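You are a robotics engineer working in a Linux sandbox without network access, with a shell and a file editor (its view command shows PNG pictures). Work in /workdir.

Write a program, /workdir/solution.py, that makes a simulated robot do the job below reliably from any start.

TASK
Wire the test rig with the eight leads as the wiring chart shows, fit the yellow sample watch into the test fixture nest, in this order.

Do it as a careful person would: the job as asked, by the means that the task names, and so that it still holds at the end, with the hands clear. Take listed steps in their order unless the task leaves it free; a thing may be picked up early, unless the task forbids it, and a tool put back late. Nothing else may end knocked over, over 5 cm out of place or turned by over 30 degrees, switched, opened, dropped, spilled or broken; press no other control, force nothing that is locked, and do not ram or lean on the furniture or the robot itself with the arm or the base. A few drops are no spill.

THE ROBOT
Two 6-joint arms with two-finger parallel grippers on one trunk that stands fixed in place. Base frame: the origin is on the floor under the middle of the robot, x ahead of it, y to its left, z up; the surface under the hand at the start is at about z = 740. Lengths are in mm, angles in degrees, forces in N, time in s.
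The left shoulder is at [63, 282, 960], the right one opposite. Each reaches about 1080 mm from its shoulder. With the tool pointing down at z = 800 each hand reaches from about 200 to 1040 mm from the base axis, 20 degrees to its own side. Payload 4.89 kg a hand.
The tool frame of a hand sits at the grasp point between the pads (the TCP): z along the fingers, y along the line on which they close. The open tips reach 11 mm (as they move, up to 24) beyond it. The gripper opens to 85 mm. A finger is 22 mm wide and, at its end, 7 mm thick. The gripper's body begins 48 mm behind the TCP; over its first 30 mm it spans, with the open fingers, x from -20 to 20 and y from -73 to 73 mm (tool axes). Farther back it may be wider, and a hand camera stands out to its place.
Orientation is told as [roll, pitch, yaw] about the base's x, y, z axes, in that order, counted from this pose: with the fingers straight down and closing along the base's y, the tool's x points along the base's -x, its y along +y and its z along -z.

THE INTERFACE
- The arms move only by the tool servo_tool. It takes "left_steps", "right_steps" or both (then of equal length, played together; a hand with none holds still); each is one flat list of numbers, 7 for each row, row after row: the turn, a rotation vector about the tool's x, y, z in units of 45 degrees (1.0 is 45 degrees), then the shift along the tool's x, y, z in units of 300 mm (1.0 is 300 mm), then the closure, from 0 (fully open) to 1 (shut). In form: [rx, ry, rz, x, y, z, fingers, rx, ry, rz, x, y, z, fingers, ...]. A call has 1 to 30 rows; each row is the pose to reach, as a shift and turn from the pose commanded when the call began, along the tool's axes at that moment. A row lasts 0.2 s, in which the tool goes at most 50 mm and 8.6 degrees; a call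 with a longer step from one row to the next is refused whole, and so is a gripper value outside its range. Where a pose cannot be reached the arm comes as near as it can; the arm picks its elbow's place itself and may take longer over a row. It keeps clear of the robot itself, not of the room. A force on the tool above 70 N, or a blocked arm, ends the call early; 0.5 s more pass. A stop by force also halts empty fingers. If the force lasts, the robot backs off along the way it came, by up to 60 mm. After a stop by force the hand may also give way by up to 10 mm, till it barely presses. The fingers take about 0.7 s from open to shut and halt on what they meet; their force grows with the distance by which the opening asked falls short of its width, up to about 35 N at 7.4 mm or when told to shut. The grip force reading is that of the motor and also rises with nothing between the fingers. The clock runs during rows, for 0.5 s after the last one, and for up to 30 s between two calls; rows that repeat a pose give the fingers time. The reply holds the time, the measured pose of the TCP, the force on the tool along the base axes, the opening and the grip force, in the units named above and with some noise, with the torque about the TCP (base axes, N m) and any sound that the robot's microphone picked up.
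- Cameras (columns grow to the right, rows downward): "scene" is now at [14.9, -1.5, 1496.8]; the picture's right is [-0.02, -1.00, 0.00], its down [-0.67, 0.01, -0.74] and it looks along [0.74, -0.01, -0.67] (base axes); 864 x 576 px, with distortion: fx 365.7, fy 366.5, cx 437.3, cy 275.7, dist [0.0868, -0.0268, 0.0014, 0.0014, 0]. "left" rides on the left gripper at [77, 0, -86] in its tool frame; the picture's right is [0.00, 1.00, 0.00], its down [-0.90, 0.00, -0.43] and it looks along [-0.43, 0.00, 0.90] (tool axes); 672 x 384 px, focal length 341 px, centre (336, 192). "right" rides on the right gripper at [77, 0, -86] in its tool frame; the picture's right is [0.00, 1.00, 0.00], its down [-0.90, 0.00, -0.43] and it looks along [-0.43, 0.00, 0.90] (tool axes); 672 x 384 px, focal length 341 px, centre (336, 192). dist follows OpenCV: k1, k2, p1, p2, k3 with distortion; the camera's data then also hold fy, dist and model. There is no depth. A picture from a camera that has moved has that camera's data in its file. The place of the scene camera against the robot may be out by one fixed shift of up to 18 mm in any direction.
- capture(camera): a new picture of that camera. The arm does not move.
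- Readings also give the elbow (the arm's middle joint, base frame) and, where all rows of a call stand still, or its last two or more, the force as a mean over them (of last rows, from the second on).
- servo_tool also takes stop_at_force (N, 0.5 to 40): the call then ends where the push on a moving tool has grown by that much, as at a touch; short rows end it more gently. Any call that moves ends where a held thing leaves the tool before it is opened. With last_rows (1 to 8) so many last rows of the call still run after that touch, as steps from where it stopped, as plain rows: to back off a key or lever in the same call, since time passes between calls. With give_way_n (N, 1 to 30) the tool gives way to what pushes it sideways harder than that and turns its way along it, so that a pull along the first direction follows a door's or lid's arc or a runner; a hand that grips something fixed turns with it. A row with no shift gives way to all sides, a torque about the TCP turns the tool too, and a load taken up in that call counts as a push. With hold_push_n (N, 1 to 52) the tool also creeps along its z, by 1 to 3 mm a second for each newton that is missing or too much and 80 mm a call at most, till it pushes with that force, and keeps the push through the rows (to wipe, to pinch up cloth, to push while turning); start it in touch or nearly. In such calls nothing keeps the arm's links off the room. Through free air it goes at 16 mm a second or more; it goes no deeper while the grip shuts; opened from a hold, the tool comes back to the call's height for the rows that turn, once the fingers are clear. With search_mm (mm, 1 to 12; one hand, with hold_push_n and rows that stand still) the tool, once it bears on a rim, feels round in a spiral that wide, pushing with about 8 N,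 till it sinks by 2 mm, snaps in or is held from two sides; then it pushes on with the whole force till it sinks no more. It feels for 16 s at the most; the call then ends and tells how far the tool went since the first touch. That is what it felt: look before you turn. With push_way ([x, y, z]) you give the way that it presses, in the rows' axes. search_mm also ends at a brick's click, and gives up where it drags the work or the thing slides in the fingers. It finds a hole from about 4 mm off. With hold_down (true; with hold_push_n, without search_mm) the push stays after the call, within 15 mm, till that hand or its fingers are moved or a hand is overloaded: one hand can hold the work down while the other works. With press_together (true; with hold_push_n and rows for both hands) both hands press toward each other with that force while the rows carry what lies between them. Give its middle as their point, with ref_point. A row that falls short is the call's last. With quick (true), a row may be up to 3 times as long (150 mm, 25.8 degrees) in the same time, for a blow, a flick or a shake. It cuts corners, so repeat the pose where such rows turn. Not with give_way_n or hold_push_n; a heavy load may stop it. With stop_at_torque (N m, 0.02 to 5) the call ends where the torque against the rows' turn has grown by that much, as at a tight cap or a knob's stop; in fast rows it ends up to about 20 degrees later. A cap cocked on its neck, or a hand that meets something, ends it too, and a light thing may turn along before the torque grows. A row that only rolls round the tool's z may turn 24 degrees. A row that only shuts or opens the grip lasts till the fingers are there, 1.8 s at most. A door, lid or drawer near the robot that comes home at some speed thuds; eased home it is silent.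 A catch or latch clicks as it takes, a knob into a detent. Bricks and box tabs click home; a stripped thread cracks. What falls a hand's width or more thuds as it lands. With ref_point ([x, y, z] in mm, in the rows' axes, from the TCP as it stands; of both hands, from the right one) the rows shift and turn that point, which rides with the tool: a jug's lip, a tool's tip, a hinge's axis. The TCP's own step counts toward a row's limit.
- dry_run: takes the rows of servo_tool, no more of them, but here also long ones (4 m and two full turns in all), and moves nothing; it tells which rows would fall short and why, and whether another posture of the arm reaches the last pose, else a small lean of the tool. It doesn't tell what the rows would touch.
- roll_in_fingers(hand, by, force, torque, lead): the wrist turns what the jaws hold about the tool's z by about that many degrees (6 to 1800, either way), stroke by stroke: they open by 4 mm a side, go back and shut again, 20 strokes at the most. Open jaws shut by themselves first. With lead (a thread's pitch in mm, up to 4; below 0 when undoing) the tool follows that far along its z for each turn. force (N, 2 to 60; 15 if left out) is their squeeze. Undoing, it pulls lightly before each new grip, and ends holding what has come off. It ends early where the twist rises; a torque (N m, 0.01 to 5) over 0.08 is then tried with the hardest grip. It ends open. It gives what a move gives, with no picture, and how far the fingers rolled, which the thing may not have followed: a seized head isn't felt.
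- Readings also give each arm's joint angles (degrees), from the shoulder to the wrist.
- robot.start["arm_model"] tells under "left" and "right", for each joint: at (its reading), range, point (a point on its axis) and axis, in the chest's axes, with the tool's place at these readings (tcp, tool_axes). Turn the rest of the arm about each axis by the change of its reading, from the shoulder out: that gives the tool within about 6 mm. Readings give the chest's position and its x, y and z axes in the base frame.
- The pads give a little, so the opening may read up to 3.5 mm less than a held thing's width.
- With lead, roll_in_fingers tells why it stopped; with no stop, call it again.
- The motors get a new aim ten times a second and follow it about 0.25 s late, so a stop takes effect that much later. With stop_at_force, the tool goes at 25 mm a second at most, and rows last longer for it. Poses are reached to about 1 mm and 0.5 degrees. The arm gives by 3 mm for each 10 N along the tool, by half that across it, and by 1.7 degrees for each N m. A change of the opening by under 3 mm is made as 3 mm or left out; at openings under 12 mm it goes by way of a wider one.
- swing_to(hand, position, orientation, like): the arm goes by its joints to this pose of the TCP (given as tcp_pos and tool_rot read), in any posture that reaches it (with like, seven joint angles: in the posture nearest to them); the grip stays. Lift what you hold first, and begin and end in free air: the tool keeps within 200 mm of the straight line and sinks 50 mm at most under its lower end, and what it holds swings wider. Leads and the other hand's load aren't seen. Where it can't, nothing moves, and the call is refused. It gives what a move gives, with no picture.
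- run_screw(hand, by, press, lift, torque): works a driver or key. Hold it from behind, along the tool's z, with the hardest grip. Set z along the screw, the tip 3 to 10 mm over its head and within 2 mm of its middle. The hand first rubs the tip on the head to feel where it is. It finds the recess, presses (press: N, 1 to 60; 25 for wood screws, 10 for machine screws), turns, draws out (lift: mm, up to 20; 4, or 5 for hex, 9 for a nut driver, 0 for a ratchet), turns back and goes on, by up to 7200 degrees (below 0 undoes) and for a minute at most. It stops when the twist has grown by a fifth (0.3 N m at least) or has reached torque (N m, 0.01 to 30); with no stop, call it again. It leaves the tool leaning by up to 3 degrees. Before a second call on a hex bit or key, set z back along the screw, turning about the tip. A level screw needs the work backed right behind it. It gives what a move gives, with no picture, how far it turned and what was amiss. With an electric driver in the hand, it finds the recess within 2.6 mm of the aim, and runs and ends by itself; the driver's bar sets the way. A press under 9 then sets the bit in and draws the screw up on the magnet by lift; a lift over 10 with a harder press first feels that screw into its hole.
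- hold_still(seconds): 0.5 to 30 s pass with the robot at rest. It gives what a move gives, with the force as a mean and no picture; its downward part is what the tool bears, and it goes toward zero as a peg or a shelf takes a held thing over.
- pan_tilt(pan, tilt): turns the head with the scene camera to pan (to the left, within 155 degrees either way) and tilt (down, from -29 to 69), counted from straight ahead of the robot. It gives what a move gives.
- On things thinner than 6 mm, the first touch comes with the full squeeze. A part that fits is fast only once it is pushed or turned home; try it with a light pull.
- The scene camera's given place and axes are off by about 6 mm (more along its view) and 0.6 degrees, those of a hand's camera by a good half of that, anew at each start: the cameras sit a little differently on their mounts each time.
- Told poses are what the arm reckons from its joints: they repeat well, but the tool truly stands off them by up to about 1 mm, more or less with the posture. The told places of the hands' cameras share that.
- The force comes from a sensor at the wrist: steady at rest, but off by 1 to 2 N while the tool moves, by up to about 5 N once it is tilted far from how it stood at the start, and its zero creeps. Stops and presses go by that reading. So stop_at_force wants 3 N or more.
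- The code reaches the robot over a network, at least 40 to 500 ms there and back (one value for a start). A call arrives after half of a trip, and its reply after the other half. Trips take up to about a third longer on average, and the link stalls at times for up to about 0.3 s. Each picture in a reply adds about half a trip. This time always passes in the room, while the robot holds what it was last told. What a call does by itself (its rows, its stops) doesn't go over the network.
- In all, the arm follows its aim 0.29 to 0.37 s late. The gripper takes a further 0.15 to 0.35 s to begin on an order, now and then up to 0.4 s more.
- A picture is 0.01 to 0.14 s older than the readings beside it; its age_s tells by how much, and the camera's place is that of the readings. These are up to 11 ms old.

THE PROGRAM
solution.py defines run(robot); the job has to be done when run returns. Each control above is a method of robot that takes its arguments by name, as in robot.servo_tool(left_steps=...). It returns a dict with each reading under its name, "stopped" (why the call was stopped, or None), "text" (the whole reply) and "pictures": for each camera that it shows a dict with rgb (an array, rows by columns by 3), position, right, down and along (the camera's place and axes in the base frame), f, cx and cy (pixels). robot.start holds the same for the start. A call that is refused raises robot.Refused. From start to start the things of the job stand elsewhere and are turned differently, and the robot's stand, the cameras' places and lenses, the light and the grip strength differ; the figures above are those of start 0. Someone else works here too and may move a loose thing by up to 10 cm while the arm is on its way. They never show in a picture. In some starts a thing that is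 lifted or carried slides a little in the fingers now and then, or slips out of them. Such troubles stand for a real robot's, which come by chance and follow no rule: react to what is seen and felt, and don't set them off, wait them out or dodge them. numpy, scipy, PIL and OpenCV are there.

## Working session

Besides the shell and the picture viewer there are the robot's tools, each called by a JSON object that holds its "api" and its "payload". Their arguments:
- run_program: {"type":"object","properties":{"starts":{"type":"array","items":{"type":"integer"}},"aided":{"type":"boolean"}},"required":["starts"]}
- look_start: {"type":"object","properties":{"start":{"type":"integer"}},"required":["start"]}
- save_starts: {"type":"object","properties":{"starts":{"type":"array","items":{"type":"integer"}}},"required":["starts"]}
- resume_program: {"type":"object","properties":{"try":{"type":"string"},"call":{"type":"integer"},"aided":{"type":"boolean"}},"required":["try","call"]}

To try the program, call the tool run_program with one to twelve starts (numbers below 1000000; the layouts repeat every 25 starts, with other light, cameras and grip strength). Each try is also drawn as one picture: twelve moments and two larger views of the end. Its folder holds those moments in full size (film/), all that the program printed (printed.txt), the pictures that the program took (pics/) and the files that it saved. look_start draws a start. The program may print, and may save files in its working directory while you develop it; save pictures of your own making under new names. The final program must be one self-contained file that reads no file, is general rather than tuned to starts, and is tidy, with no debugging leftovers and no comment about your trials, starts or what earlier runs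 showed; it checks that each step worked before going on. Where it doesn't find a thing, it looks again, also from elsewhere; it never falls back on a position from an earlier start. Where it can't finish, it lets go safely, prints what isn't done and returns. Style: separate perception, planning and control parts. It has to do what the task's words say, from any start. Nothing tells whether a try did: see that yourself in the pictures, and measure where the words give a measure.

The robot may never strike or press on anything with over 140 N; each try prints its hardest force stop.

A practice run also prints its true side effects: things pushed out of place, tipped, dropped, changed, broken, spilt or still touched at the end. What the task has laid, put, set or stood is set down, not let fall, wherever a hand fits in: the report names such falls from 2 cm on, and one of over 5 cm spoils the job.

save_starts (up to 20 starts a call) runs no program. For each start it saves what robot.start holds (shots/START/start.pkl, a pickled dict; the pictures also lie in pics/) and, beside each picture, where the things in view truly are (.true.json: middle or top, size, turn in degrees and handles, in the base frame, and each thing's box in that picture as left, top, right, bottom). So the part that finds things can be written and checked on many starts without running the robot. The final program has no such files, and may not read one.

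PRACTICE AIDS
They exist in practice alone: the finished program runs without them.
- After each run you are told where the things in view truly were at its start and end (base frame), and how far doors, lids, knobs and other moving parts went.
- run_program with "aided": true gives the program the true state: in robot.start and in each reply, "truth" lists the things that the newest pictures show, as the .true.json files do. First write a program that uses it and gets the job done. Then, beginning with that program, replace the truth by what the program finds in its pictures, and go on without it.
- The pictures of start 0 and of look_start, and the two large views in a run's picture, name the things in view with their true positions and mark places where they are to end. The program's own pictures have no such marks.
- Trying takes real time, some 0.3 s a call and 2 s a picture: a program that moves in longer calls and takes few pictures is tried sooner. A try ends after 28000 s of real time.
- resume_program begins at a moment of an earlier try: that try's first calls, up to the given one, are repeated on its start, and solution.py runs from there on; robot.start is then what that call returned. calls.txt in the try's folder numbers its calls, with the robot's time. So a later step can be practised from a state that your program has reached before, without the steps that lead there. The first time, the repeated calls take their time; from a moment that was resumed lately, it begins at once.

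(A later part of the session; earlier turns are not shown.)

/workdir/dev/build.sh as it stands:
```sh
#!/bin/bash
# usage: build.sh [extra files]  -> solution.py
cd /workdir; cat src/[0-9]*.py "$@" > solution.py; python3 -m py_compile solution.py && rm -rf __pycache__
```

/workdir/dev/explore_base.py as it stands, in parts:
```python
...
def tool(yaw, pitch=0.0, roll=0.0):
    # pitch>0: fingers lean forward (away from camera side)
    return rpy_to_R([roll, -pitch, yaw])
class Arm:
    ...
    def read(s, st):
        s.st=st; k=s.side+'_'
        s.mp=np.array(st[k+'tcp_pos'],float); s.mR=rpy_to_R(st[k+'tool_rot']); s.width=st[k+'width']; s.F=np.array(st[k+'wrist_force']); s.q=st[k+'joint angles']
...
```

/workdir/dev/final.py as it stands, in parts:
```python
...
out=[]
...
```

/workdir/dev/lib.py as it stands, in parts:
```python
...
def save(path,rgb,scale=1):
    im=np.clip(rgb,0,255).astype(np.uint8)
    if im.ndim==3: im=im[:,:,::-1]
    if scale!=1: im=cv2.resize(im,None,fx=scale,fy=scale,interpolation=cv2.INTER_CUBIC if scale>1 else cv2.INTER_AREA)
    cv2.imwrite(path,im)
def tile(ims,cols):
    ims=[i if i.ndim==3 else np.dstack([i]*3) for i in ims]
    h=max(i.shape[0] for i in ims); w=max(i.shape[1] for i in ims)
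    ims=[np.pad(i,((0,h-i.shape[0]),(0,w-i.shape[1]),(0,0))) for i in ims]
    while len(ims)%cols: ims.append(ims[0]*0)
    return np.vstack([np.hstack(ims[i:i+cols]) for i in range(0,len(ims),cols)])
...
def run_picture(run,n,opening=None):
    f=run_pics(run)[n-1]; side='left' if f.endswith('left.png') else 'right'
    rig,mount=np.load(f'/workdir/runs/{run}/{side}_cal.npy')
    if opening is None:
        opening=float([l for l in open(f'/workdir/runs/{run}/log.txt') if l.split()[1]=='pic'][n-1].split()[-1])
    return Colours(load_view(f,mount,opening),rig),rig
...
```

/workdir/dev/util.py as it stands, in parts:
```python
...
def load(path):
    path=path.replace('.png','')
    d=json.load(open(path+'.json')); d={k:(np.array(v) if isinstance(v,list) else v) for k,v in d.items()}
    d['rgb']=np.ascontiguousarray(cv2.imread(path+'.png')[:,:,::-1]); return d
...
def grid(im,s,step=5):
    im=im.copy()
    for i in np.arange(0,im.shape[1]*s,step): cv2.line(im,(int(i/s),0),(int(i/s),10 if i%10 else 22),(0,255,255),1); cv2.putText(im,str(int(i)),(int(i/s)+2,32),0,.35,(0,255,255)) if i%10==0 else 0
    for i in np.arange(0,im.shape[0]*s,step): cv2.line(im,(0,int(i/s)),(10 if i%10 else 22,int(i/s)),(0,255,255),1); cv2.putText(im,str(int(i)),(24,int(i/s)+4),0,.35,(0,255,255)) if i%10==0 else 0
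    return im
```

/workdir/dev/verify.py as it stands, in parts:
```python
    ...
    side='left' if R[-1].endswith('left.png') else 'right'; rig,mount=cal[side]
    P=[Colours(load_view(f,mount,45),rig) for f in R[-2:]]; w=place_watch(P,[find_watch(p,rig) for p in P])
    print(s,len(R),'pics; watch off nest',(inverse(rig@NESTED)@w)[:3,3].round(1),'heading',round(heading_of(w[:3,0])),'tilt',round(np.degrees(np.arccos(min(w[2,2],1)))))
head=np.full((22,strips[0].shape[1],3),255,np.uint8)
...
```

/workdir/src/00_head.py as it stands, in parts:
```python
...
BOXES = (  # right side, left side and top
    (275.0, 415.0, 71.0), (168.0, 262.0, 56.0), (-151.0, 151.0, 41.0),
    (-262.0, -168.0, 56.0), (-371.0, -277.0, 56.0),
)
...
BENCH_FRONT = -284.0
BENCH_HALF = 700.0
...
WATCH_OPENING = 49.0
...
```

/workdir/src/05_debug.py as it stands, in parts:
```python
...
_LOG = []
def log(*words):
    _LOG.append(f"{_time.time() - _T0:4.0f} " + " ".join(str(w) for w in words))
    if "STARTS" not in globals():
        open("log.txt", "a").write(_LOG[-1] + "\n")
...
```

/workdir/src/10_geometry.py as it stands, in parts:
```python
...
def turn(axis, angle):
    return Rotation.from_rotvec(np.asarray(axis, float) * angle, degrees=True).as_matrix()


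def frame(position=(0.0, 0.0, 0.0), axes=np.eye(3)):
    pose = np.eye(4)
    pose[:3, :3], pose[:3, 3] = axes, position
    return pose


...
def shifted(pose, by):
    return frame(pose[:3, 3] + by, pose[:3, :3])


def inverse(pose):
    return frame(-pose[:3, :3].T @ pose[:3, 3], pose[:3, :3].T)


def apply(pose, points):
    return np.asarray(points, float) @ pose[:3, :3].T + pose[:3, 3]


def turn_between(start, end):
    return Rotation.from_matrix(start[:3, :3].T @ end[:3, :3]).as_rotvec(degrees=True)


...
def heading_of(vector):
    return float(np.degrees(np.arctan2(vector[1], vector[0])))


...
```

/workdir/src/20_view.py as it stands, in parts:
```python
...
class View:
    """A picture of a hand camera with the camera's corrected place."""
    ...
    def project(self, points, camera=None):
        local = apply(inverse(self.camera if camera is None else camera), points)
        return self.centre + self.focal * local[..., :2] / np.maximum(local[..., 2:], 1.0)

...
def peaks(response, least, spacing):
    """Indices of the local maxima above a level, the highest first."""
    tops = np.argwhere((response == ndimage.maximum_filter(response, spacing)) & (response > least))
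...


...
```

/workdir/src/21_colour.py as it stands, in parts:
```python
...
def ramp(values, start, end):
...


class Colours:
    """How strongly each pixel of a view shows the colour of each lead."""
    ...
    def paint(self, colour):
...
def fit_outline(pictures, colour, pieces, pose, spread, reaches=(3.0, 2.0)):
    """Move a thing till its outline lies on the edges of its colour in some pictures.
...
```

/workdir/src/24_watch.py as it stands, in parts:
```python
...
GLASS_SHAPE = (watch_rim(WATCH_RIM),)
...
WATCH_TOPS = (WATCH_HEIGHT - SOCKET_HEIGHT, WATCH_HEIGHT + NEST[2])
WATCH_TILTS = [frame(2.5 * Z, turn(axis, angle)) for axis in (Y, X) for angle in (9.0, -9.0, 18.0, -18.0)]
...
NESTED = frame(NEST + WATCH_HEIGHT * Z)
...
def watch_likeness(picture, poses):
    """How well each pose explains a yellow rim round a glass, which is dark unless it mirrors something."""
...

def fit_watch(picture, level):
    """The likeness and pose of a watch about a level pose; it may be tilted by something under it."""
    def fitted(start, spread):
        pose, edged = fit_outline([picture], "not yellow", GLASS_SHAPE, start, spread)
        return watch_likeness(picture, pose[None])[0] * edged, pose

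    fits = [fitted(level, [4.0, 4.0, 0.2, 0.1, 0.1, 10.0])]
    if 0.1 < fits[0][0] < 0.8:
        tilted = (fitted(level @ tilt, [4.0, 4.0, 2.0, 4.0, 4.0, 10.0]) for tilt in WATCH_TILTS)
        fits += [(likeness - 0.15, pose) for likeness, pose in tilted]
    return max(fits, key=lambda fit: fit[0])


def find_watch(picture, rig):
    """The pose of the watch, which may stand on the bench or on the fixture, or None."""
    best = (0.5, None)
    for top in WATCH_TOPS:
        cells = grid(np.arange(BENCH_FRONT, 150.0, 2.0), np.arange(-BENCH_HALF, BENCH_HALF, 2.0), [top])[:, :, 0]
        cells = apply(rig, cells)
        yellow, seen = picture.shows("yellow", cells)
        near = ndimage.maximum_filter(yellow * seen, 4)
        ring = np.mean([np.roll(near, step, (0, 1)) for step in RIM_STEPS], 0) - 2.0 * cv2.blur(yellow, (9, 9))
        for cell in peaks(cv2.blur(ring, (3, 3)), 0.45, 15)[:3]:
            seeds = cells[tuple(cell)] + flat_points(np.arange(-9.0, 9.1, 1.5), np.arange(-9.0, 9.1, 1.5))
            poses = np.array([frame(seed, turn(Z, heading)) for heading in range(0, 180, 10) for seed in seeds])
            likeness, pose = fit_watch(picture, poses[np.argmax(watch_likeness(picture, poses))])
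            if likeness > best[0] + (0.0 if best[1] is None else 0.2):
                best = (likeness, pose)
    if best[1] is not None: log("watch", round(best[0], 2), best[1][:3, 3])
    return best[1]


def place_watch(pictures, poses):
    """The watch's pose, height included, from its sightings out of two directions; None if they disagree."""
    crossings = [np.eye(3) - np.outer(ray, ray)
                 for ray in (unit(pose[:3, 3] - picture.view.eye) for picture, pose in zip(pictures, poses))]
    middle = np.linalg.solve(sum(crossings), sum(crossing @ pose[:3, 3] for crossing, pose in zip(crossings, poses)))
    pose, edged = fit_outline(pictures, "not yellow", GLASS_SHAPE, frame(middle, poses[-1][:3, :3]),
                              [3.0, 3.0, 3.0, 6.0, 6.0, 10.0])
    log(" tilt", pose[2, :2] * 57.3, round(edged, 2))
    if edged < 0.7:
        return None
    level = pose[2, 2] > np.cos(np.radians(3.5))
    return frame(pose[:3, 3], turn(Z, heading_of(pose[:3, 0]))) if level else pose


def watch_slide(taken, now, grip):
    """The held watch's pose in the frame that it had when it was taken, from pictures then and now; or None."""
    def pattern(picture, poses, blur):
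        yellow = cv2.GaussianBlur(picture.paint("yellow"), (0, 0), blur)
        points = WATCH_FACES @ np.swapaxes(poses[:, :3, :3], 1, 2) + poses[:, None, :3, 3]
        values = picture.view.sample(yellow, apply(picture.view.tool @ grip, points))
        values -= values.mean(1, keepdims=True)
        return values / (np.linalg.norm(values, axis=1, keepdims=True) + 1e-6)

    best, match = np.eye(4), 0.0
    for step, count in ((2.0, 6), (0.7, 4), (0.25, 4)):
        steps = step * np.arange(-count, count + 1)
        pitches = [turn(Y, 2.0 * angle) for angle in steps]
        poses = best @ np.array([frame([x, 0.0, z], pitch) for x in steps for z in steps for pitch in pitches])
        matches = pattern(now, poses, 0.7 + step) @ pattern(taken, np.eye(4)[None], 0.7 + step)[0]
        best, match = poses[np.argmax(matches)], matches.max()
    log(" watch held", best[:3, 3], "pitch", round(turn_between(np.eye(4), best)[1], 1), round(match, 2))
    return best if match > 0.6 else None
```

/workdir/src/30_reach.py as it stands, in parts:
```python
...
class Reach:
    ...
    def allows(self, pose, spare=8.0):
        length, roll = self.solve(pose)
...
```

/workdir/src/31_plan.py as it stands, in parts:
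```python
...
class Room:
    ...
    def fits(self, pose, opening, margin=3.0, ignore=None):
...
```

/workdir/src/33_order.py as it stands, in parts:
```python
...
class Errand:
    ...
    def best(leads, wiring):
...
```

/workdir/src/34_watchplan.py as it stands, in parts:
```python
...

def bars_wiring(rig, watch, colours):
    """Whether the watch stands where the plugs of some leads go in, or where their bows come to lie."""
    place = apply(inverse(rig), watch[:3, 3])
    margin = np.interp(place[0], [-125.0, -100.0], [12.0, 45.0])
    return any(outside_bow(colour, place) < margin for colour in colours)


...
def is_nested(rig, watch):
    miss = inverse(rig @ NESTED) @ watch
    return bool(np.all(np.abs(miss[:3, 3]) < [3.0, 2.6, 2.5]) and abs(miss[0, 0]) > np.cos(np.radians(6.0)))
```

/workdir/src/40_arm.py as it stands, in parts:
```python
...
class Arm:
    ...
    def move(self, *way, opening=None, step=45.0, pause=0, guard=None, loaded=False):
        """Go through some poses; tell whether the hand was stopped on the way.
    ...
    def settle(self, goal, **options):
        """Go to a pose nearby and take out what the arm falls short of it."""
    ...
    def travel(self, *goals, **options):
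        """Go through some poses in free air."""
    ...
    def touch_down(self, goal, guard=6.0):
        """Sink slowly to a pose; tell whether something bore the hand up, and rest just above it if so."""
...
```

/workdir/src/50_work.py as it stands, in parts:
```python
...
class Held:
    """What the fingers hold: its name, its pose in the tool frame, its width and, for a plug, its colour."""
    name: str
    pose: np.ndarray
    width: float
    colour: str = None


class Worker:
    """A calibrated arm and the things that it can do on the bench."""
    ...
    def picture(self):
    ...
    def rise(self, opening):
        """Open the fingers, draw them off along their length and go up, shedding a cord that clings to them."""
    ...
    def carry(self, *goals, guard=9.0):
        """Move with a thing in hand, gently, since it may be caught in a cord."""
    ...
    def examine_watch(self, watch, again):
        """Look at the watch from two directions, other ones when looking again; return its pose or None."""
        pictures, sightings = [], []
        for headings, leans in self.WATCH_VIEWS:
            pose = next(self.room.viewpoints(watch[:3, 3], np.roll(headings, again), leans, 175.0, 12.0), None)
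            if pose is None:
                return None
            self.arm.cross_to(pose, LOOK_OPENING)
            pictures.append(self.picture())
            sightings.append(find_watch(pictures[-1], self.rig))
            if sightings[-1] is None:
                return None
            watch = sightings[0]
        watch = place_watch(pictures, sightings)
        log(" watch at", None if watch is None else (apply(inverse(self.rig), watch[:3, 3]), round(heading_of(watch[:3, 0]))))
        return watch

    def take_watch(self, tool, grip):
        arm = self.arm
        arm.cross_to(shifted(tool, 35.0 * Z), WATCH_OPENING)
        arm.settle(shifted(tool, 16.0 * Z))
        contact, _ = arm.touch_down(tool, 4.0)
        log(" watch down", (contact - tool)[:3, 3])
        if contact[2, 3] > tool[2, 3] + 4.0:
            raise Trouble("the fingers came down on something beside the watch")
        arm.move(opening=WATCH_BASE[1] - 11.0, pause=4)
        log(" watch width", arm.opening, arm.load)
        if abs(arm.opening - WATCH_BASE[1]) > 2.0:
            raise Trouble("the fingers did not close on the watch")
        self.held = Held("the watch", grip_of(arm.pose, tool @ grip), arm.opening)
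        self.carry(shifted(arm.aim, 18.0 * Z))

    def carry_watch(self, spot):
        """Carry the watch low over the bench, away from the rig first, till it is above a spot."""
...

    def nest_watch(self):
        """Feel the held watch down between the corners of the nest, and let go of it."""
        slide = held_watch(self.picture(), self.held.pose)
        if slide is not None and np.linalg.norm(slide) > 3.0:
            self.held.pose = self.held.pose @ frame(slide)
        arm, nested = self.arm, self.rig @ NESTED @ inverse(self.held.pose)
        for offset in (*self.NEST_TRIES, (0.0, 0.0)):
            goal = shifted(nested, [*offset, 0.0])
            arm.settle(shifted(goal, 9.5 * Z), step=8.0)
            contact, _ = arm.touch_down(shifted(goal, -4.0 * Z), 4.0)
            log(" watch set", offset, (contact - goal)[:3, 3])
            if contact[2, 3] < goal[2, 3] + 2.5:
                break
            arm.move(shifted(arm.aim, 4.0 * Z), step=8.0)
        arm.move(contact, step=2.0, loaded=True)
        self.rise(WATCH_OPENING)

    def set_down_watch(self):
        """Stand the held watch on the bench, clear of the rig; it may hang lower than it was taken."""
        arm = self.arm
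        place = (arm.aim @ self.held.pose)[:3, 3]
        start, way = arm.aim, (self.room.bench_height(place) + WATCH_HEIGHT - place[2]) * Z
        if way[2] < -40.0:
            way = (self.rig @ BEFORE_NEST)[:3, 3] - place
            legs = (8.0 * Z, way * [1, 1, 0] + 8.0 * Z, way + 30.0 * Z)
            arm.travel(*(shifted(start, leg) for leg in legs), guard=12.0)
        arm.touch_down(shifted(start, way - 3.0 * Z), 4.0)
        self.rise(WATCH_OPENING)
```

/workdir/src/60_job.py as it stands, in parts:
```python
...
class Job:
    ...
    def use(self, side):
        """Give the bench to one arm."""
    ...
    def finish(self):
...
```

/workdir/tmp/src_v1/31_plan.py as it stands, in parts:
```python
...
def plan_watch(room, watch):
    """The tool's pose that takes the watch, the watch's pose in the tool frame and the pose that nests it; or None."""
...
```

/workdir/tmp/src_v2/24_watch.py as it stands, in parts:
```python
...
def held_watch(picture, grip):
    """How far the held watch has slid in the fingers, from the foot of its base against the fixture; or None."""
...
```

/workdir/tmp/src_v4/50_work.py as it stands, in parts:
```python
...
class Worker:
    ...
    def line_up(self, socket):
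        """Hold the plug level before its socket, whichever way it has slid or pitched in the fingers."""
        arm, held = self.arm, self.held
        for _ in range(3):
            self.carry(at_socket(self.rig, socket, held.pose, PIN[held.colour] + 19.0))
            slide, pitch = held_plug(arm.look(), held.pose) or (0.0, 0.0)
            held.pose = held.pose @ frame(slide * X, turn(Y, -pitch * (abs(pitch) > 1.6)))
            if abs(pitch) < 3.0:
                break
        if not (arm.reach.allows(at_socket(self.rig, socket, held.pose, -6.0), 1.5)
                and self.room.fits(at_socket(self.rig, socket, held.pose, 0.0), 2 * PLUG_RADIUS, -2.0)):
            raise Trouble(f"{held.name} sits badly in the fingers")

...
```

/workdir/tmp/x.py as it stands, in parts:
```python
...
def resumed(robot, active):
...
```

```bash
cd /workdir && cp runs/029_start2010/slides.pkl tmp/keep/ 2>/dev/null || find runs/029_start2010 -name slides.pkl; cat > dev/t_slide.py <<'E'
exec(open('/workdir/dev/lib.py').read())
data,held,w,rig,mount=pickle.load(open('/workdir/tmp/keep/slides.pkl','rb'))
P=[(tag,Colours(View(pic,mount,pose,op),rig)) for tag,pic,pose,op in data]
ref=P[1][1]
for tag,p in P:
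    if tag=='taken': ref=p; continue
    t=time.time(); s=watch_slide(ref,p,held); true=inverse(p.view.tool@held)@w
    print(tag,_LOG[-1][16:],'| true',(true[:3,3],turn_between(np.eye(4),true)[1].round(1)) if tag=='moved' else 0,round(time.time()-t,2))
save('/workdir/tmp/m.png',tile([P[i][1].view.rgb[30:230,236:436] for i in (1,3,9,10,11,-1)]+[P[i][1].paint('yellow')[30:230,236:436]*255 for i in (1,3,9,10,11,-1)],6))
E
python3 dev/t_slide.py
cat > tmp/t.py <<'E'
exec(open('/workdir/dev/lib.py').read())
name='028_start2010'; ims=[]
for n in (201,212,213,269):
    p,rig=run_picture(name,n)
    pose=rig@NESTED@frame([-3.7,.6,2.7],turn(Y,10.5))
    pose,edged=fit_outline([p],'not yellow',GLASS_SHAPE,pose,[4,4,2,4,4,10])
    print(n,edged,watch_likeness(p,pose[None]))
    c=p.view.project(pose[:3,3]).astype(int); s=np.s_[c[1]-50:c[1]+50,c[0]-50:c[0]+50]
    ims+=[p.view.rgb[s],p.paint('yellow')[s]*255,ramp(p.darkness,.5,.1)[s]*255,p.yellowness[s]*255]
save('/workdir/tmp/m2.png',tile(ims,8),1.6)
E
python3 tmp/t.py
```

```text
lifted  [-0.5  0.   0.2] pitch 0.0 1.0 | true 0 1.62
moved  [ 0.2  0.  -0.9] pitch 0.0 1.0 | true (array([-0.1, -0. ,  0. ]), np.float64(0.0)) 0.95
moved  [ 2.2  0.  -0.4] pitch 0.0 0.95 | true (array([ 2.8, -0.6, -0.3]), np.float64(0.0)) 1.36
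moved  [-3.5  0.  -1.1] pitch 1.0 0.99 | true (array([-3.3, -0. , -0.4]), np.float64(0.0)) 1.04
moved  [ 0.2  0.  -4. ] pitch 0.4 0.99 | true (array([ 0.8, -0.4, -3.5]), np.float64(0.0)) 1.39
moved  [ 4.2  0.  -4.2] pitch 0.0 0.96 | true (array([ 3.4,  0.5, -3.3]), np.float64(0.0)) 1.04
moved  [ 0.6  0.  -1.2] pitch 5.0 0.97 | true (array([-0.3,  0.4,  0.1]), np.float64(4.9)) 1.01
moved  [-0.2  0.  -0.3] pitch -4.4 0.98 | true (array([-0.3,  0.3,  0.1]), np.float64(-5.0)) 1.08
moved  [ 6.7  0.  -6.5] pitch 10.6 0.98 | true (array([ 5.8,  0.2, -5.1]), np.float64(10.2)) 1.04
moved  [-8.3  0.  -3.4] pitch -10.3 0.92 | true (array([-7. , -0.4, -3.8]), np.float64(-11.8)) 1.06
moved  [  3.8   0.  -10. ] pitch 16.9 0.93 | true (array([ 2. ,  0.6, -7.7]), np.float64(15.9)) 1.0
moved  [ 0.6  0.  -1.3] pitch 0.5 0.98 | true (array([ 0.2,  0.3, -0.4]), np.float64(-0.1)) 1.12
front  [0.1 0.  0.6] pitch 0.0 0.99 | true 0 1.04
over  [-0.7  0.   0.9] pitch -0.5 0.99 | true 0 1.04
201 0.8649605512619019 [0.9]
212 0.9817962646484375 [0.9]
213 0.801189661026001 [0.9]
269 0.8194676637649536 [0.8]
```

View /workdir/tmp/m.png

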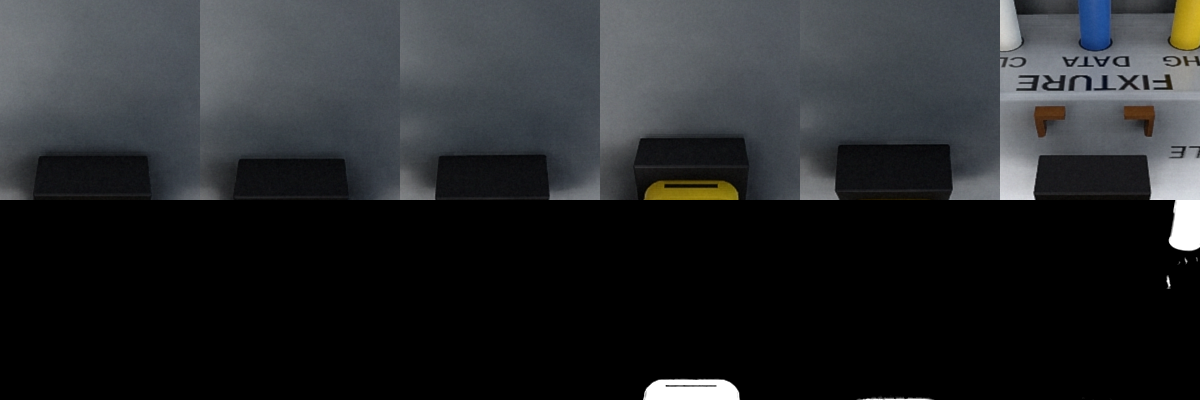

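View /workdir/tmp/m2.png

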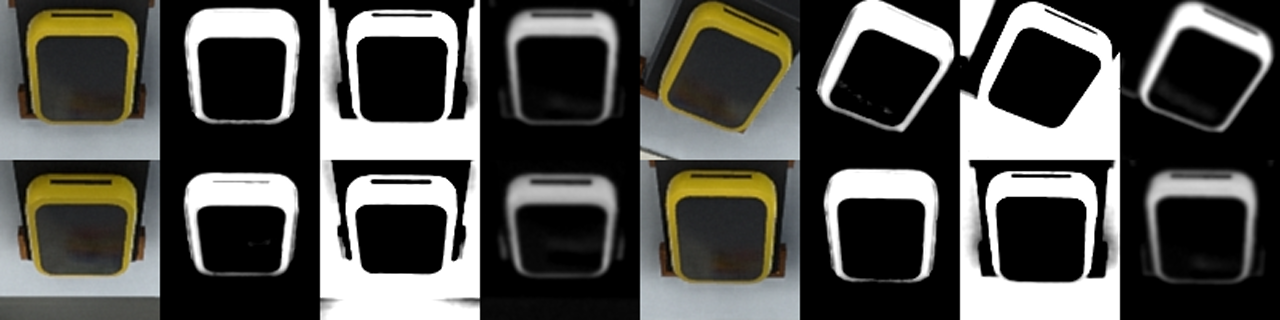

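```bash
cd /workdir && sed -i 's/yellow = cv2.GaussianBlur(picture.paint("yellow"), (0, 0), blur)/yellow = cv2.GaussianBlur(picture.yellowness, (0, 0), blur)/' src/24_watch.py && python3 dev/t_slide.py | sed 's/np.float64//;s/array//' && python3 - <<'E'
def sub(path,a,b):
    t=open(path).read(); assert t.count(a)==1,(path,a,t.count(a)); open(path,'w').write(t.replace(a,b))
p='src/24_watch.py'
sub(p,'''    fits = [fitted(level, [4.0, 4.0, 0.2, 0.1, 0.1, 10.0])]
    if 0.1 < fits[0][0] < 0.8:
        tilted = (fitted(level @ tilt, [4.0, 4.0, 2.0, 4.0, 4.0, 10.0]) for tilt in WATCH_TILTS)
        fits += [(likeness - 0.15, pose) for likeness, pose in tilted]
    return max(fits, key=lambda fit: fit[0])
''','''    upright = fitted(level, [4.0, 4.0, 0.2, 0.1, 0.1, 10.0])
    if not 0.15 < upright[0] < 0.8:
        return upright
    tilted = max((fitted(level @ tilt, [4.0, 4.0, 2.0, 4.0, 4.0, 10.0]) for tilt in WATCH_TILTS), key=lambda fit: fit[0])
    return tilted if tilted[0] > upright[0] + 0.08 else upright
''')
E
cat > tmp/t.py <<'E'
exec(open('/workdir/dev/lib.py').read())
name=sys.argv[1]
orig=fit_watch; got=[]
def fit_watch(p,l):
    r=orig(p,l); got.append(r); return r
L=[l for l in open(f'/workdir/runs/{name}/log.txt') if l.split()[1]=='pic']
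from collections import defaultdict
D=defaultdict(list); low=[]
for n,l in enumerate(L,1):
    if float(l.split()[-1])<80 or n in (*range(1,8),*range(13,20)): continue
    p,rig=run_picture(name,n); got.clear(); w=find_watch(p,rig)
    if w is not None:
        k=tuple((apply(inverse(rig),w[:3,3])/[10,10,5]).round().astype(int).tolist())+(round(np.degrees(np.arccos(min(w[2,2],1)))/5)*5,)
        D[k].append(round(float([g[0] for g in got if g[1] is w][0]),2))
    else: low+=[(round(float(g[0]),2),n,apply(inverse(rig),g[1][:3,3]).round().tolist()) for g in got]
print(name,{k:(len(v),min(v),max(v)) for k,v in D.items()},sorted(low)[-4:])
E
for s in 2000 2006 2018; do python3 tmp/t.py 028_start$s; done & (for s in 2001 2010 2024; do python3 tmp/t.py 028_start$s; done); wait
```

```text
lifted  [-0.5  0.   0.2] pitch 0.0 1.0 | true 0 1.51
moved  [-0.3  0.  -0.6] pitch 0.5 0.99 | true (([-0.1, -0. ,  0. ]), (0.0)) 0.93
moved  [ 2.2  0.  -0.4] pitch 0.0 0.95 | true (([ 2.8, -0.6, -0.3]), (0.0)) 1.37
moved  [-4.   0.  -0.7] pitch 0.9 0.99 | true (([-3.3, -0. , -0.4]), (0.0)) 0.98
moved  [ 0.2  0.  -4. ] pitch 0.5 0.99 | true (([ 0.8, -0.4, -3.5]), (0.0)) 1.34
moved  [ 4.8  0.  -4.5] pitch 0.0 0.97 | true (([ 3.4,  0.5, -3.3]), (0.0)) 1.0
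moved  [ 0.9  0.  -1.2] pitch 4.9 0.97 | true (([-0.3,  0.4,  0.1]), (4.9)) 1.21
moved  [ 0.5  0.  -0.7] pitch -4.9 0.98 | true (([-0.3,  0.3,  0.1]), (-5.0)) 1.04
moved  [ 6.6  0.  -6.4] pitch 11.1 0.96 | true (([ 5.8,  0.2, -5.1]), (10.2)) 1.31
moved  [-8.3  0.  -3.3] pitch -10.1 0.92 | true (([-7. , -0.4, -3.8]), (-11.8)) 0.94
moved  [ 3.1  0.  -9.3] pitch 17.4 0.93 | true (([ 2. ,  0.6, -7.7]), (15.9)) 0.93
moved  [ 1.2  0.  -1.5] pitch 0.0 0.98 | true (([ 0.2,  0.3, -0.4]), (-0.1)) 1.01
front  [-0.1  0.   0.3] pitch 1.6 0.9 | true 0 1.38
over  [0.2 0.  0.2] pitch 0.0 0.97 | true 0 1.16
028_start2000 {(-18, 43, 0, 0): (30, 0.97, 1.0), (4, 25, 0, 15): (1, 0.51, 0.51)} [(0.3, 93, [-144.0, 267.0, 69.0]), (0.3, 101, [-145.0, 268.0, 69.0]), (0.35, 149, [48.0, 248.0, 2.0]), (0.37, 156, [48.0, 247.0, 2.0])]
028_start2001 {(-3, 46, 0, 5): (7, 0.68, 0.74), (-3, 46, 0, 10): (13, 0.68, 0.75)} [(0.21, 22, [-123.0, 261.0, -2.0]), (0.23, 21, [-124.0, 251.0, -2.0]), (0.27, 21, [-44.0, 347.0, -1.0]), (0.29, 21, [-109.0, 279.0, 71.0])]
028_start2006 {(-9, 53, 0, 0): (20, 0.88, 0.97)} [(0.4, 156, [-94.0, 533.0, -2.0]), (0.42, 180, [-94.0, 533.0, -2.0]), (0.43, 75, [-94.0, 533.0, -2.0]), (0.47, 69, [-94.0, 533.0, -2.0])]
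028_start2018 {(-19, 56, 0, 0): (22, 0.9, 1.0), (4, 20, 0, 20): (1, 0.57, 0.57), (4, 23, 0, 15): (1, 0.67, 0.67), (4, 25, 0, 15): (1, 0.56, 0.56), (4, 21, 0, 15): (1, 0.68, 0.68), (4, 23, 0, 20): (1, 0.62, 0.62)} [(0.41, 134, [48.0, 251.0, 1.0]), (0.42, 109, [48.0, 185.0, 1.0]), (0.44, 116, [40.0, 208.0, -0.0]), (0.44, 133, [40.0, 228.0, -0.0])]
028_start2010 {(-12, 41, 0, 10): (10, 0.57, 0.68), (-12, 41, 0, 0): (38, 0.94, 1.0), (-13, 41, 0, 0): (1, 0.96, 0.96), (3, 0, 14, 10): (2, 0.51, 0.59)} [(0.4, 184, [-124.0, 413.0, -1.0]), (0.4, 222, [32.0, 0.0, 71.0]), (0.46, 168, [-124.0, 409.0, 1.0]), (0.49, 39, [-124.0, 408.0, 1.0])]
028_start2024 {(-6, 41, 0, 0): (2, 0.86, 0.96), (4, 23, 0, 15): (1, 0.61, 0.61), (-10, 49, 0, 0): (30, 0.73, 1.0), (4, 25, 0, 15): (1, 0.5, 0.5)} [(0.4, 84, [45.0, 246.0, 1.0]), (0.41, 84, [40.0, 209.0, -0.0]), (0.42, 70, [40.0, 209.0, -0.0]), (0.44, 62, [40.0, 209.0, -0.0])]
```

```bash
cd /workdir && python3 - <<'E'
def sub(path,a,b):
    t=open(path).read(); assert t.count(a)==1,(path,a,t.count(a)); open(path,'w').write(t.replace(a,b))
p='src/24_watch.py'
sub(p,'cv2.GaussianBlur(picture.yellowness,','cv2.GaussianBlur(picture.paint("yellow"),')
sub(p,'''    tilted = max((fitted(level @ tilt, [4.0, 4.0, 2.0, 4.0, 4.0, 10.0]) for tilt in WATCH_TILTS), key=lambda fit: fit[0])
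''','''    fits = [fitted(level @ tilt, [4.0, 4.0, 2.0, 4.0, 4.0, 10.0]) for tilt in WATCH_TILTS]
    tilted = max(fits, key=lambda fit: fit[0])
''')
sub(p,'def fit_watch(picture, level):','def fit_glass(picture, level):')
sub(p,'= fit_watch(picture,','= fit_glass(picture,')
sub(p,'''    for top in WATCH_TOPS:
        cells = grid(np.arange(BENCH_FRONT, 150.0, 2.0), np.arange(-BENCH_HALF, BENCH_HALF, 2.0), [top])[:, :, 0]
        cells = apply(rig, cells)
''','''    plan = grid(np.arange(BENCH_FRONT, 150.0, 2.0), np.arange(-BENCH_HALF, BENCH_HALF, 2.0), [0.0])[:, :, 0]
    on_rig = (plan[..., 0] > 0.0) & (plan[..., 1] > BOXES[-1][0]) & (plan[..., 1] < BOXES[0][1])
    on_fixture = on_rig & (np.abs(plan[..., 1]) < BOXES[2][1])
    for top, possible in zip(WATCH_TOPS, (~on_rig, on_fixture)):
        cells = apply(rig, plan + top * Z)
''')
sub(p,'peaks(cv2.blur(ring, (3, 3)), 0.45, 15)','peaks(cv2.blur(ring, (3, 3)) * possible, 0.45, 15)')
sub(p,'def place_watch(pictures, poses):','def place_watch(pictures, poses, rig):')
sub(p,'''    level = pose[2, 2] > np.cos(np.radians(3.5))
    return frame(pose[:3, 3], turn(Z, heading_of(pose[:3, 0]))) if level else pose
''','''    if pose[2, 2] < np.cos(np.radians(3.5)):
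        return pose
    height = apply(inverse(rig), pose[:3, 3])[2] - WATCH_TOPS[0]
    on_bench = abs(height) < 3.0
    return frame(pose[:3, 3] - on_bench * height * Z, turn(Z, heading_of(pose[:3, 0])))
''')
sub(p,'''    """The held watch's pose in the frame that it had when it was taken, from pictures then and now; or None."""''',
'''    """How the held watch has clearly slid and pitched between two pictures, as a pose in its former frame."""''')
sub(p,'''    return best if match > 0.6 else None
''','''    moved = np.linalg.norm(best[:3, 3]) > 1.6 or best[2, 2] < np.cos(np.radians(2.0))
    return best if moved and match > 0.7 else np.eye(4)
''')
p='src/34_watchplan.py'
sub(p,'''def bars_wiring(''','''def plan_nesting(room, grip, slide):
    """The grip to reckon with for a watch that has slid; its pitch stays where the hand has no room to take it out."""
    if room.allows(room.rig @ NESTED @ inverse(grip @ slide), WATCH_OPENING, 0.0, "watch"):
        return grip @ slide
    return grip @ frame(slide[:3, 3])


def bars_wiring(''')
sub(p,'''np.all(np.abs(miss[:3, 3]) < [3.0, 2.6, 2.5]) and abs(miss[0, 0]) > np.cos(np.radians(6.0)))''',
'''np.abs(miss[:3, 3]).max() < 3.5 and np.abs(np.diag(miss)).min() > np.cos(np.radians(6.0)))''')
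p='src/50_work.py'
sub(p,'''    """What the fingers hold: its name, its pose in the tool frame, its width and, for a plug, its colour."""
    name: str
    pose: np.ndarray
    width: float
    colour: str = None
''','''    """What the fingers hold, with its pose in the tool frame; a plug has a colour, the watch a picture as gripped."""
    name: str
    pose: np.ndarray
    width: float
    colour: str = None
    picture: Colours = None
''')
sub(p,'''tool @ grip), arm.opening)''','''tool @ grip), arm.opening, picture=self.picture())''')
sub(p,'''        slide = held_watch(self.picture(), self.held.pose)
        if slide is not None and np.linalg.norm(slide) > 3.0:
            self.held.pose = self.held.pose @ frame(slide)
        arm, nested = self.arm, self.rig @ NESTED @ inverse(self.held.pose)
''','''        arm, held = self.arm, self.held
        held.pose = plan_nesting(self.room, held.pose, watch_slide(held.picture, self.picture(), held.pose))
        nested = self.rig @ NESTED @ inverse(held.pose)
''')
sub(p,'place_watch(pictures, sightings)','place_watch(pictures, sightings, self.rig)')
sub('dev/verify.py','for p in P])\n    print','for p in P],rig)\n    print')
E
sed -i 's/fit_watch/fit_glass/g' tmp/t.py; (python3 tmp/t.py 028_start2018 & python3 tmp/t.py 028_start2024; wait); python3 dev/final.py
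cat > tmp/body.py <<'E'

def run(robot):
    job = resumed(robot, "left")
    job.bench.watch = job.workers["left"].rig @ NESTED
    job.fit_watch(); job.finish()
    print("\n".join(l[:130] for l in _LOG if " pic " not in l and "seating" not in l and "STOP" not in l), job.nested)
E
python3 dev/mk_resume.py 028_start2010 tmp/body.py && ./dev/build.sh tmp/x.py
```

```text
028_start2018 {(-19, 56, 0, 0): (22, 0.9, 1.0)} [(0.22, 22, [-116.0, 346.0, -1.0]), (0.22, 94, [-118.0, 345.0, -1.0]), (0.22, 101, [-115.0, 336.0, -2.0]), (0.22, 102, [-116.0, 346.0, -1.0])]
028_start2024 {(-6, 41, 0, 0): (2, 0.86, 0.96), (-10, 49, 0, 0): (30, 0.73, 1.0)} [(0.21, 35, [-93.0, 207.0, -1.0]), (0.22, 36, [-237.0, 260.0, -2.0]), (0.22, 46, [-238.0, 259.0, -2.0]), (0.25, 30, [-235.0, 259.0, -2.0])]
2186 lines []
```

{"api": "resume_program", "payload": {"try": "028_start2010", "call": 749}}

```text
start 2010: the program ran to its end; ended at 1828 s after 25 calls; force stops 0; side effects: none; picture: runs/030_start2010/film.png
truly, at the start (base frame, mm): red lead middle [852.0, 185.0, 743.0]; red plug middle [764.0, 224.0, 747.0], turned -98.0 degrees; red plug middle [757.0, 180.0, 747.0], turned -98.0 degrees; black lead middle [801.0, -34.0, 744.0]; black plug middle [699.0, -13.0, 747.0], turned -90.0 degrees; black plug middle [690.0, -54.0, 747.0], turned -91.0 degrees; yellow lead middle [786.0, 305.0, 743.0]; yellow plug middle [686.0, 349.0, 747.0], turned -72.0 degrees; yellow plug middle [700.0, 307.0, 747.0], turned -72.0 degrees; orange lead middle [793.0, 11.0, 744.0]; orange plug middle [726.0, 99.0, 747.0], turned -131.0 degrees; orange plug middle [701.0, 65.0, 747.0], turned -128.0 degrees; blue lead middle [854.0, -316.0, 743.0]; blue plug middle [767.0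, -299.0, 747.0], turned -101.0 degrees; blue plug middle [758.0, -342.0, 747.0], turned -101.0 degrees; white lead middle [859.0, -117.0, 747.0]
truly, at the end (base frame, mm): red lead middle [793.0, 244.0, 751.0]; red plug middle [886.0, 171.0, 770.0], turned 90.0 degrees; red plug middle [886.0, 322.0, 770.0], turned 90.0 degrees; black lead middle [806.0, 148.0, 760.0]; black plug middle [885.0, 280.0, 769.0], turned -89.0 degrees; black plug middle [886.0, 19.0, 770.0], turned -90.0 degrees; yellow lead middle [815.0, 115.0, 759.0]; yellow plug middle [886.0, -23.0, 770.0], turned 90.0 degrees; yellow plug middle [886.0, 238.0, 770.0], turned 90.0 degrees; orange lead middle [783.0, 87.0, 752.0]; orange plug middle [886.0, 61.0, 770.0], turned 90.0 degrees; orange plug middle [886.0, 129.0, 770.0], turned 90.0 degrees; blue lead middle [797.0, -163.0, 752.0]; blue plug middle [888.0, -259.0, 770.0], turned 90.0 degrees; blue plug middle [888.0, -65.0, 770.0], turned 90.0 degrees; white lead middle [800.0, -203.0, 751.0]
  49   astray [-0.7 -1.7  1. ] [-0.8 -0.2  0.5]
  53 watch 0.66 [929.5 -64.  841.8]
  57 watch 0.88 [929.6 -63.5 841. ]
  57  tilt [10.3  0.2] 0.9
  57  watch at (array([29.2,  1. , 71. ]), 180)
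  62  watch down [-0.  -0.1 -0.3]
  63  watch width 40.0 [0. 0. 0.]
  69  watch held [0.1 0.  0.6] pitch -1.7 0.97
  75  watch set (0.0, 0.0) [0.1 0.9 2. ]
  81 watch 0.78 [933.3 -64.8 839.1]
  84 watch 0.93 [933.  -64.5 839.1]
  84  tilt [-2.1 -0.2] 0.95
  84  watch at (array([32.7,  0.2, 68.9]), 1)
  87   astray [-1.6  2.1 -0.9] [-0.4  0.4  0.2] True
```

```bash
cd /workdir && sed -i 's/if contact\[2, 3\] < goal\[2, 3\] + 2.5:/if contact[2, 3] < goal[2, 3] + 3.0:/' src/50_work.py && cat > tmp/body.py <<'E'

def run(robot):
    job = resumed(robot, "left"); plain = Worker.take_watch
    job.bench.watch = job.workers["left"].rig @ frame([-125, 409, -1.5])
    for dx, dz, pitch, blind in ((0, 0, 0, 0), (4, -3, 7, 0), (-5, -4, -8, 0), (3.5, 0, 0, 1)):
        def slid(self, tool, grip):
            plain(self, tool, grip); Worker.take_watch = plain
            arm, held = self.arm, self.held
            arm.touch_down(shifted(arm.aim, -21 * Z), 4.0); w = arm.pose @ held.pose
            arm.move(opening=44.0, pause=3)
            arm.settle(w @ inverse(frame([dx, 0, dz + 1.2], turn(Y, pitch))) @ inverse(held.pose), step=8.0)
            arm.move(opening=29.0, pause=4)
            if blind: held.picture = self.picture()
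            self.carry(shifted(arm.aim, 18 * Z))
        log("=== slide", dx, dz, pitch, blind)
        if dx: Worker.take_watch = slid
        job.fit_watch(); log("nested", job.nested)
        if blind: break
        w = job.use("left"); spot = w.rig @ frame([-140, 480, -1.5])
        w.take_watch(*plan_watch(w.room, w.rig @ NESTED, spot))
        w.carry(shifted(w.arm.aim, -150 * X), guard=None); w.carry_watch(spot); w.set_down_watch(); job.bench.watch = spot
    job.finish()
    print("\n".join(l[:110] for l in _LOG if any(k in l for k in ("===", "held", "set", "nested", "TROUBLE", "watch at"))))
E
python3 dev/mk_resume.py 028_start2010 tmp/body.py && ./dev/build.sh tmp/x.py
```

```text
(no output)
```

{"api": "resume_program", "payload": {"try": "028_start2010", "call": 727}}

```text
start 2010: the program ran to its end; ended at 2126 s after 192 calls; force stops 0; side effects: none; picture: runs/031_start2010/film.png
truly, at the start (base frame, mm): red lead middle [852.0, 185.0, 743.0]; red plug middle [764.0, 224.0, 747.0], turned -98.0 degrees; red plug middle [757.0, 180.0, 747.0], turned -98.0 degrees; black lead middle [801.0, -34.0, 744.0]; black plug middle [699.0, -13.0, 747.0], turned -90.0 degrees; black plug middle [690.0, -54.0, 747.0], turned -91.0 degrees; yellow lead middle [786.0, 305.0, 743.0]; yellow plug middle [686.0, 349.0, 747.0], turned -72.0 degrees; yellow plug middle [700.0, 307.0, 747.0], turned -72.0 degrees; orange lead middle [793.0, 11.0, 744.0]; orange plug middle [726.0, 99.0, 747.0], turned -131.0 degrees; orange plug middle [701.0, 65.0, 747.0], turned -128.0 degrees; blue lead middle [854.0, -316.0, 743.0]; blue plug middle [767.0, -299.0, 747.0], turned -101.0 degrees; blue plug middle [758.0, -342.0, 747.0], turned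 -101.0 degrees; white lead middle [859.0, -117.0, 747.0]
truly, at the end (base frame, mm): red lead middle [793.0, 244.0, 751.0]; red plug middle [886.0, 171.0, 770.0], turned 90.0 degrees; red plug middle [886.0, 322.0, 770.0], turned 90.0 degrees; black lead middle [806.0, 148.0, 760.0]; black plug middle [885.0, 280.0, 769.0], turned -89.0 degrees; black plug middle [886.0, 19.0, 770.0], turned -90.0 degrees; yellow lead middle [815.0, 115.0, 759.0]; yellow plug middle [886.0, -23.0, 770.0], turned 90.0 degrees; yellow plug middle [886.0, 238.0, 770.0], turned 90.0 degrees; orange lead middle [783.0, 87.0, 752.0]; orange plug middle [886.0, 61.0, 770.0], turned 90.0 degrees; orange plug middle [886.0, 129.0, 770.0], turned 90.0 degrees; blue lead middle [797.0, -163.0, 752.0]; blue plug middle [888.0, -259.0, 770.0], turned 90.0 degrees; blue plug middle [888.0, -65.0, 770.0], turned 90.0 degrees; white lead middle [800.0, -203.0, 751.0]
   3 === slide 0 0 0 0
   9  watch at (array([-125. ,  408.9,   -1.5]), 115)
  37  watch held [-0.2  0.  -0.3] pitch -0.7 0.97
  43  watch set (0.0, 0.0) [0.8 0.4 3.1]
  49  watch set (2.0, 0.0) [ 0.1  0.  -1.7]
  63  watch at (array([32.3, -0.4, 69. ]), -1)
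  63 nested True
  91 === slide 4 -3 7 0
  96  watch at (array([-138.4,  478.5,   -1.5]), 0)
 132  watch held [ 3.5  0.  -1.7] pitch 6.6 0.96
 138  watch set (0.0, 0.0) [-0.1  0.1 -1.2]
 152  watch at (array([32.4,  0.5, 68.4]), 0)
 152 nested True
 182 === slide -5 -4 -8 0
 187  watch at (array([-135.4,  479.6,   -1.5]), 0)
 222  watch held [-4.2  0.  -4.3] pitch -9.2 0.96
 229  watch set (0.0, 0.0) [-0.2 -0.4  0.8]
 242  watch at (array([32.1, -0.1, 68. ]), 0)
 242 nested True
 272 === slide 3.5 0 0 1
 277  watch at (array([-140. ,  479.4,   -1.5]), 1)
 312  watch held [-1.2  0.   0.7] pitch 0.4 0.98
 319  watch set (0.0, 0.0) [0.2 0.1 3.7]
 325  watch set (2.0, 0.0) [0.2 0.2 3.7]
 333  watch set (-2.0, 0.0) [-0.3  0.1 -2.3]
 346  watch at (array([33.5,  0.7, 68.4]), 0)
 346 nested True
```

```bash
cd /workdir && python3 - <<'E'
def sub(path,a,b):
    t=open(path).read(); assert t.count(a)==1,(path,a,t.count(a)); open(path,'w').write(t.replace(a,b))
p='src/24_watch.py'
sub(p,'def place_watch(pictures, poses, rig):','def place_watch(pictures, poses):')
sub(p,'''    if pose[2, 2] < np.cos(np.radians(3.5)):
        return pose
    height = apply(inverse(rig), pose[:3, 3])[2] - WATCH_TOPS[0]
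    on_bench = abs(height) < 3.0
    return frame(pose[:3, 3] - on_bench * height * Z, turn(Z, heading_of(pose[:3, 0])))
''','''    level = pose[2, 2] > np.cos(np.radians(3.5))
    return frame(pose[:3, 3], turn(Z, heading_of(pose[:3, 0]))) if level else pose
''')
p='src/50_work.py'
sub(p,'place_watch(pictures, sightings, self.rig)','place_watch(pictures, sightings)')
sub('dev/verify.py','for p in P],rig)\n    print','for p in P])\n    print')
t=open(p).read(); a=t.index('    def nest_watch(self'); b=t.index('    def set_down_watch(self')
t=t[:a]+'''    def feel_down(self, goal):
        """Lift the held watch clear of the nest's corners and lower it toward a pose; return where it touches."""
        arm, over = self.arm, shifted(goal, 11.0 * Z)
        if arm.aim[2, 3] < over[2, 3]:
            arm.travel(shifted(arm.aim, (over - arm.aim)[2, 3] * Z), step=8.0)
        arm.settle(over, step=8.0)
        contact = arm.touch_down(shifted(goal, -4.0 * Z), 4.0)[0]  # log
        log(" watch set", goal[:3, 3], (contact - goal)[:3, 3])
        return contact  # log
        return arm.touch_down(shifted(goal, -4.0 * Z), 4.0)[0]

    def nest_watch(self):
        """Feel for where the held watch sinks between the corners of the nest, and let go of it there."""
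        held, contacts = self.held, []
        held.pose = plan_nesting(self.room, held.pose, watch_slide(held.picture, self.picture(), held.pose))
        nested = self.rig @ NESTED @ inverse(held.pose)
        for offset in self.NEST_TRIES:
            contacts.append(self.feel_down(shifted(nested, [*offset, 0.0])))
            heights = [(contact - nested)[2, 3] for contact in contacts]
            if min(heights) < max(1.5, max(heights) - 3.5):
                break
        lowest = contacts[np.argmin(heights)]
        self.arm.move(lowest if lowest is contacts[-1] else self.feel_down(lowest), step=2.0, loaded=True)
        self.rise(WATCH_OPENING)

'''+t[b:]
open(p,'w').write(t)
E
python3 dev/final.py; sed -i 's/for dx, dz, pitch, blind in .*/for dx, dz, pitch, blind in ((0, 0, 0, 0), (-5, -4, -8, 0), (0.01, -2.5, 0, 2), (3.5, -1.5, 0, 1)):/; s/if blind: break/if blind == 1: break/' tmp/body.py; python3 dev/mk_resume.py 028_start2010 tmp/body.py && ./dev/build.sh tmp/x.py
```

```text
2190 lines []
```

{"api": "resume_program", "payload": {"try": "028_start2010", "call": 727}}

```text
start 2010: the program ran to its end; ended at 2184 s after 237 calls; force stops 0; side effects: none; picture: runs/032_start2010/film.png
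truly, at the start (base frame, mm): red lead middle [852.0, 185.0, 743.0]; red plug middle [764.0, 224.0, 747.0], turned -98.0 degrees; red plug middle [757.0, 180.0, 747.0], turned -98.0 degrees; black lead middle [801.0, -34.0, 744.0]; black plug middle [699.0, -13.0, 747.0], turned -90.0 degrees; black plug middle [690.0, -54.0, 747.0], turned -91.0 degrees; yellow lead middle [786.0, 305.0, 743.0]; yellow plug middle [686.0, 349.0, 747.0], turned -72.0 degrees; yellow plug middle [700.0, 307.0, 747.0], turned -72.0 degrees; orange lead middle [793.0, 11.0, 744.0]; orange plug middle [726.0, 99.0, 747.0], turned -131.0 degrees; orange plug middle [701.0, 65.0, 747.0], turned -128.0 degrees; blue lead middle [854.0, -316.0, 743.0]; blue plug middle [767.0, -299.0, 747.0], turned -101.0 degrees; blue plug middle [758.0, -342.0, 747.0], turned -101.0 degrees; white lead middle [859.0, -117.0, 747.0]
truly, at the end (base frame, mm): red lead middle [793.0, 244.0, 751.0]; red plug middle [886.0, 171.0, 770.0], turned 90.0 degrees; red plug middle [886.0, 322.0, 770.0], turned 90.0 degrees; black lead middle [806.0, 148.0, 760.0]; black plug middle [885.0, 280.0, 769.0], turned -89.0 degrees; black plug middle [886.0, 19.0, 770.0], turned -90.0 degrees; yellow lead middle [815.0, 115.0, 759.0]; yellow plug middle [886.0, -23.0, 770.0], turned 90.0 degrees; yellow plug middle [886.0, 238.0, 770.0], turned 90.0 degrees; orange lead middle [783.0, 87.0, 752.0]; orange plug middle [886.0, 61.0, 770.0], turned 90.0 degrees; orange plug middle [886.0, 129.0, 770.0], turned 90.0 degrees; blue lead middle [797.0, -163.0, 752.0]; blue plug middle [888.0, -259.0, 770.0], turned 90.0 degrees; blue plug middle [888.0, -65.0, 770.0], turned 90.0 degrees; white lead middle [800.0, -203.0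, 751.0]
   3 === slide 0 0 0 0
  10  watch at (array([-125. ,  408.9,    0.2]), 115)
  38  watch held [-0.4  0.   0.5] pitch -0.9 0.97
  44  watch set [924.9 -64.7 840. ] [ 1.  -0.2  4.6]
  51  watch set [926.9 -64.7 840. ] [-0.1 -0.1  0.1]
  66  watch at (array([32.1,  0.8, 69.1]), 0)
  66 nested True
  97 === slide -5 -4 -8 0
 102  watch at (array([-139.4,  479.3,   -0. ]), 0)
 135  watch held [-5.2  0.  -3.8] pitch -9.2 0.95
 142  watch set [929.4 -64.8 843.5] [-0.1 -0.2  2.6]
 147  watch set [931.4 -64.8 843.5] [ 0.2 -0.1  2.5]
 153  watch set [927.4 -64.8 843.5] [0.1 0.3 2.7]
 158  watch set [929.4 -63.3 843.5] [-0.2 -0.5  6.4]
 165  watch set [931.6 -64.9 846. ] [0.1 0.  0.2]
 180  watch at (array([33.9,  0. , 71.5]), 0)
 193  watch held [-0.2  0.   0.2] pitch 0.0 0.98
 201  watch set [930.6 -65.  839.2] [-0.3  0.1  0.8]
 210  watch at (array([33.4,  1.2, 68.5]), 0)
 210 nested True
 240 === slide 0.01 -2.5 0 2
 245  watch at (array([-136.8,  479.2,    0.3]), 0)
 281  watch held [-0.5  0.  -0. ] pitch -1.1 0.97
 287  watch set [925.1 -64.7 839.8] [1.2 0.3 6.8]
 292  watch set [927.1 -64.7 839.8] [-0.1  0.   3. ]
 306  watch at (array([32.6, -0.1, 69. ]), -1)
 306 nested True
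 337 === slide 3.5 -1.5 0 1
 342  watch at (array([-138.9,  479.1,    0.3]), 0)
 379  watch held [-0.9  0.   0.4] pitch -0.5 0.98
 386  watch set [925.  -64.7 840. ] [-0.8 -0.3  6.5]
 391  watch set [927.  -64.7 840. ] [ 0.1 -0.2  7. ]
 399  watch set [923.  -64.7 840. ] [-0.  -0.1  1.1]
 412  watch at (array([33.9, -0. , 68.3]), 0)
 412 nested True
```

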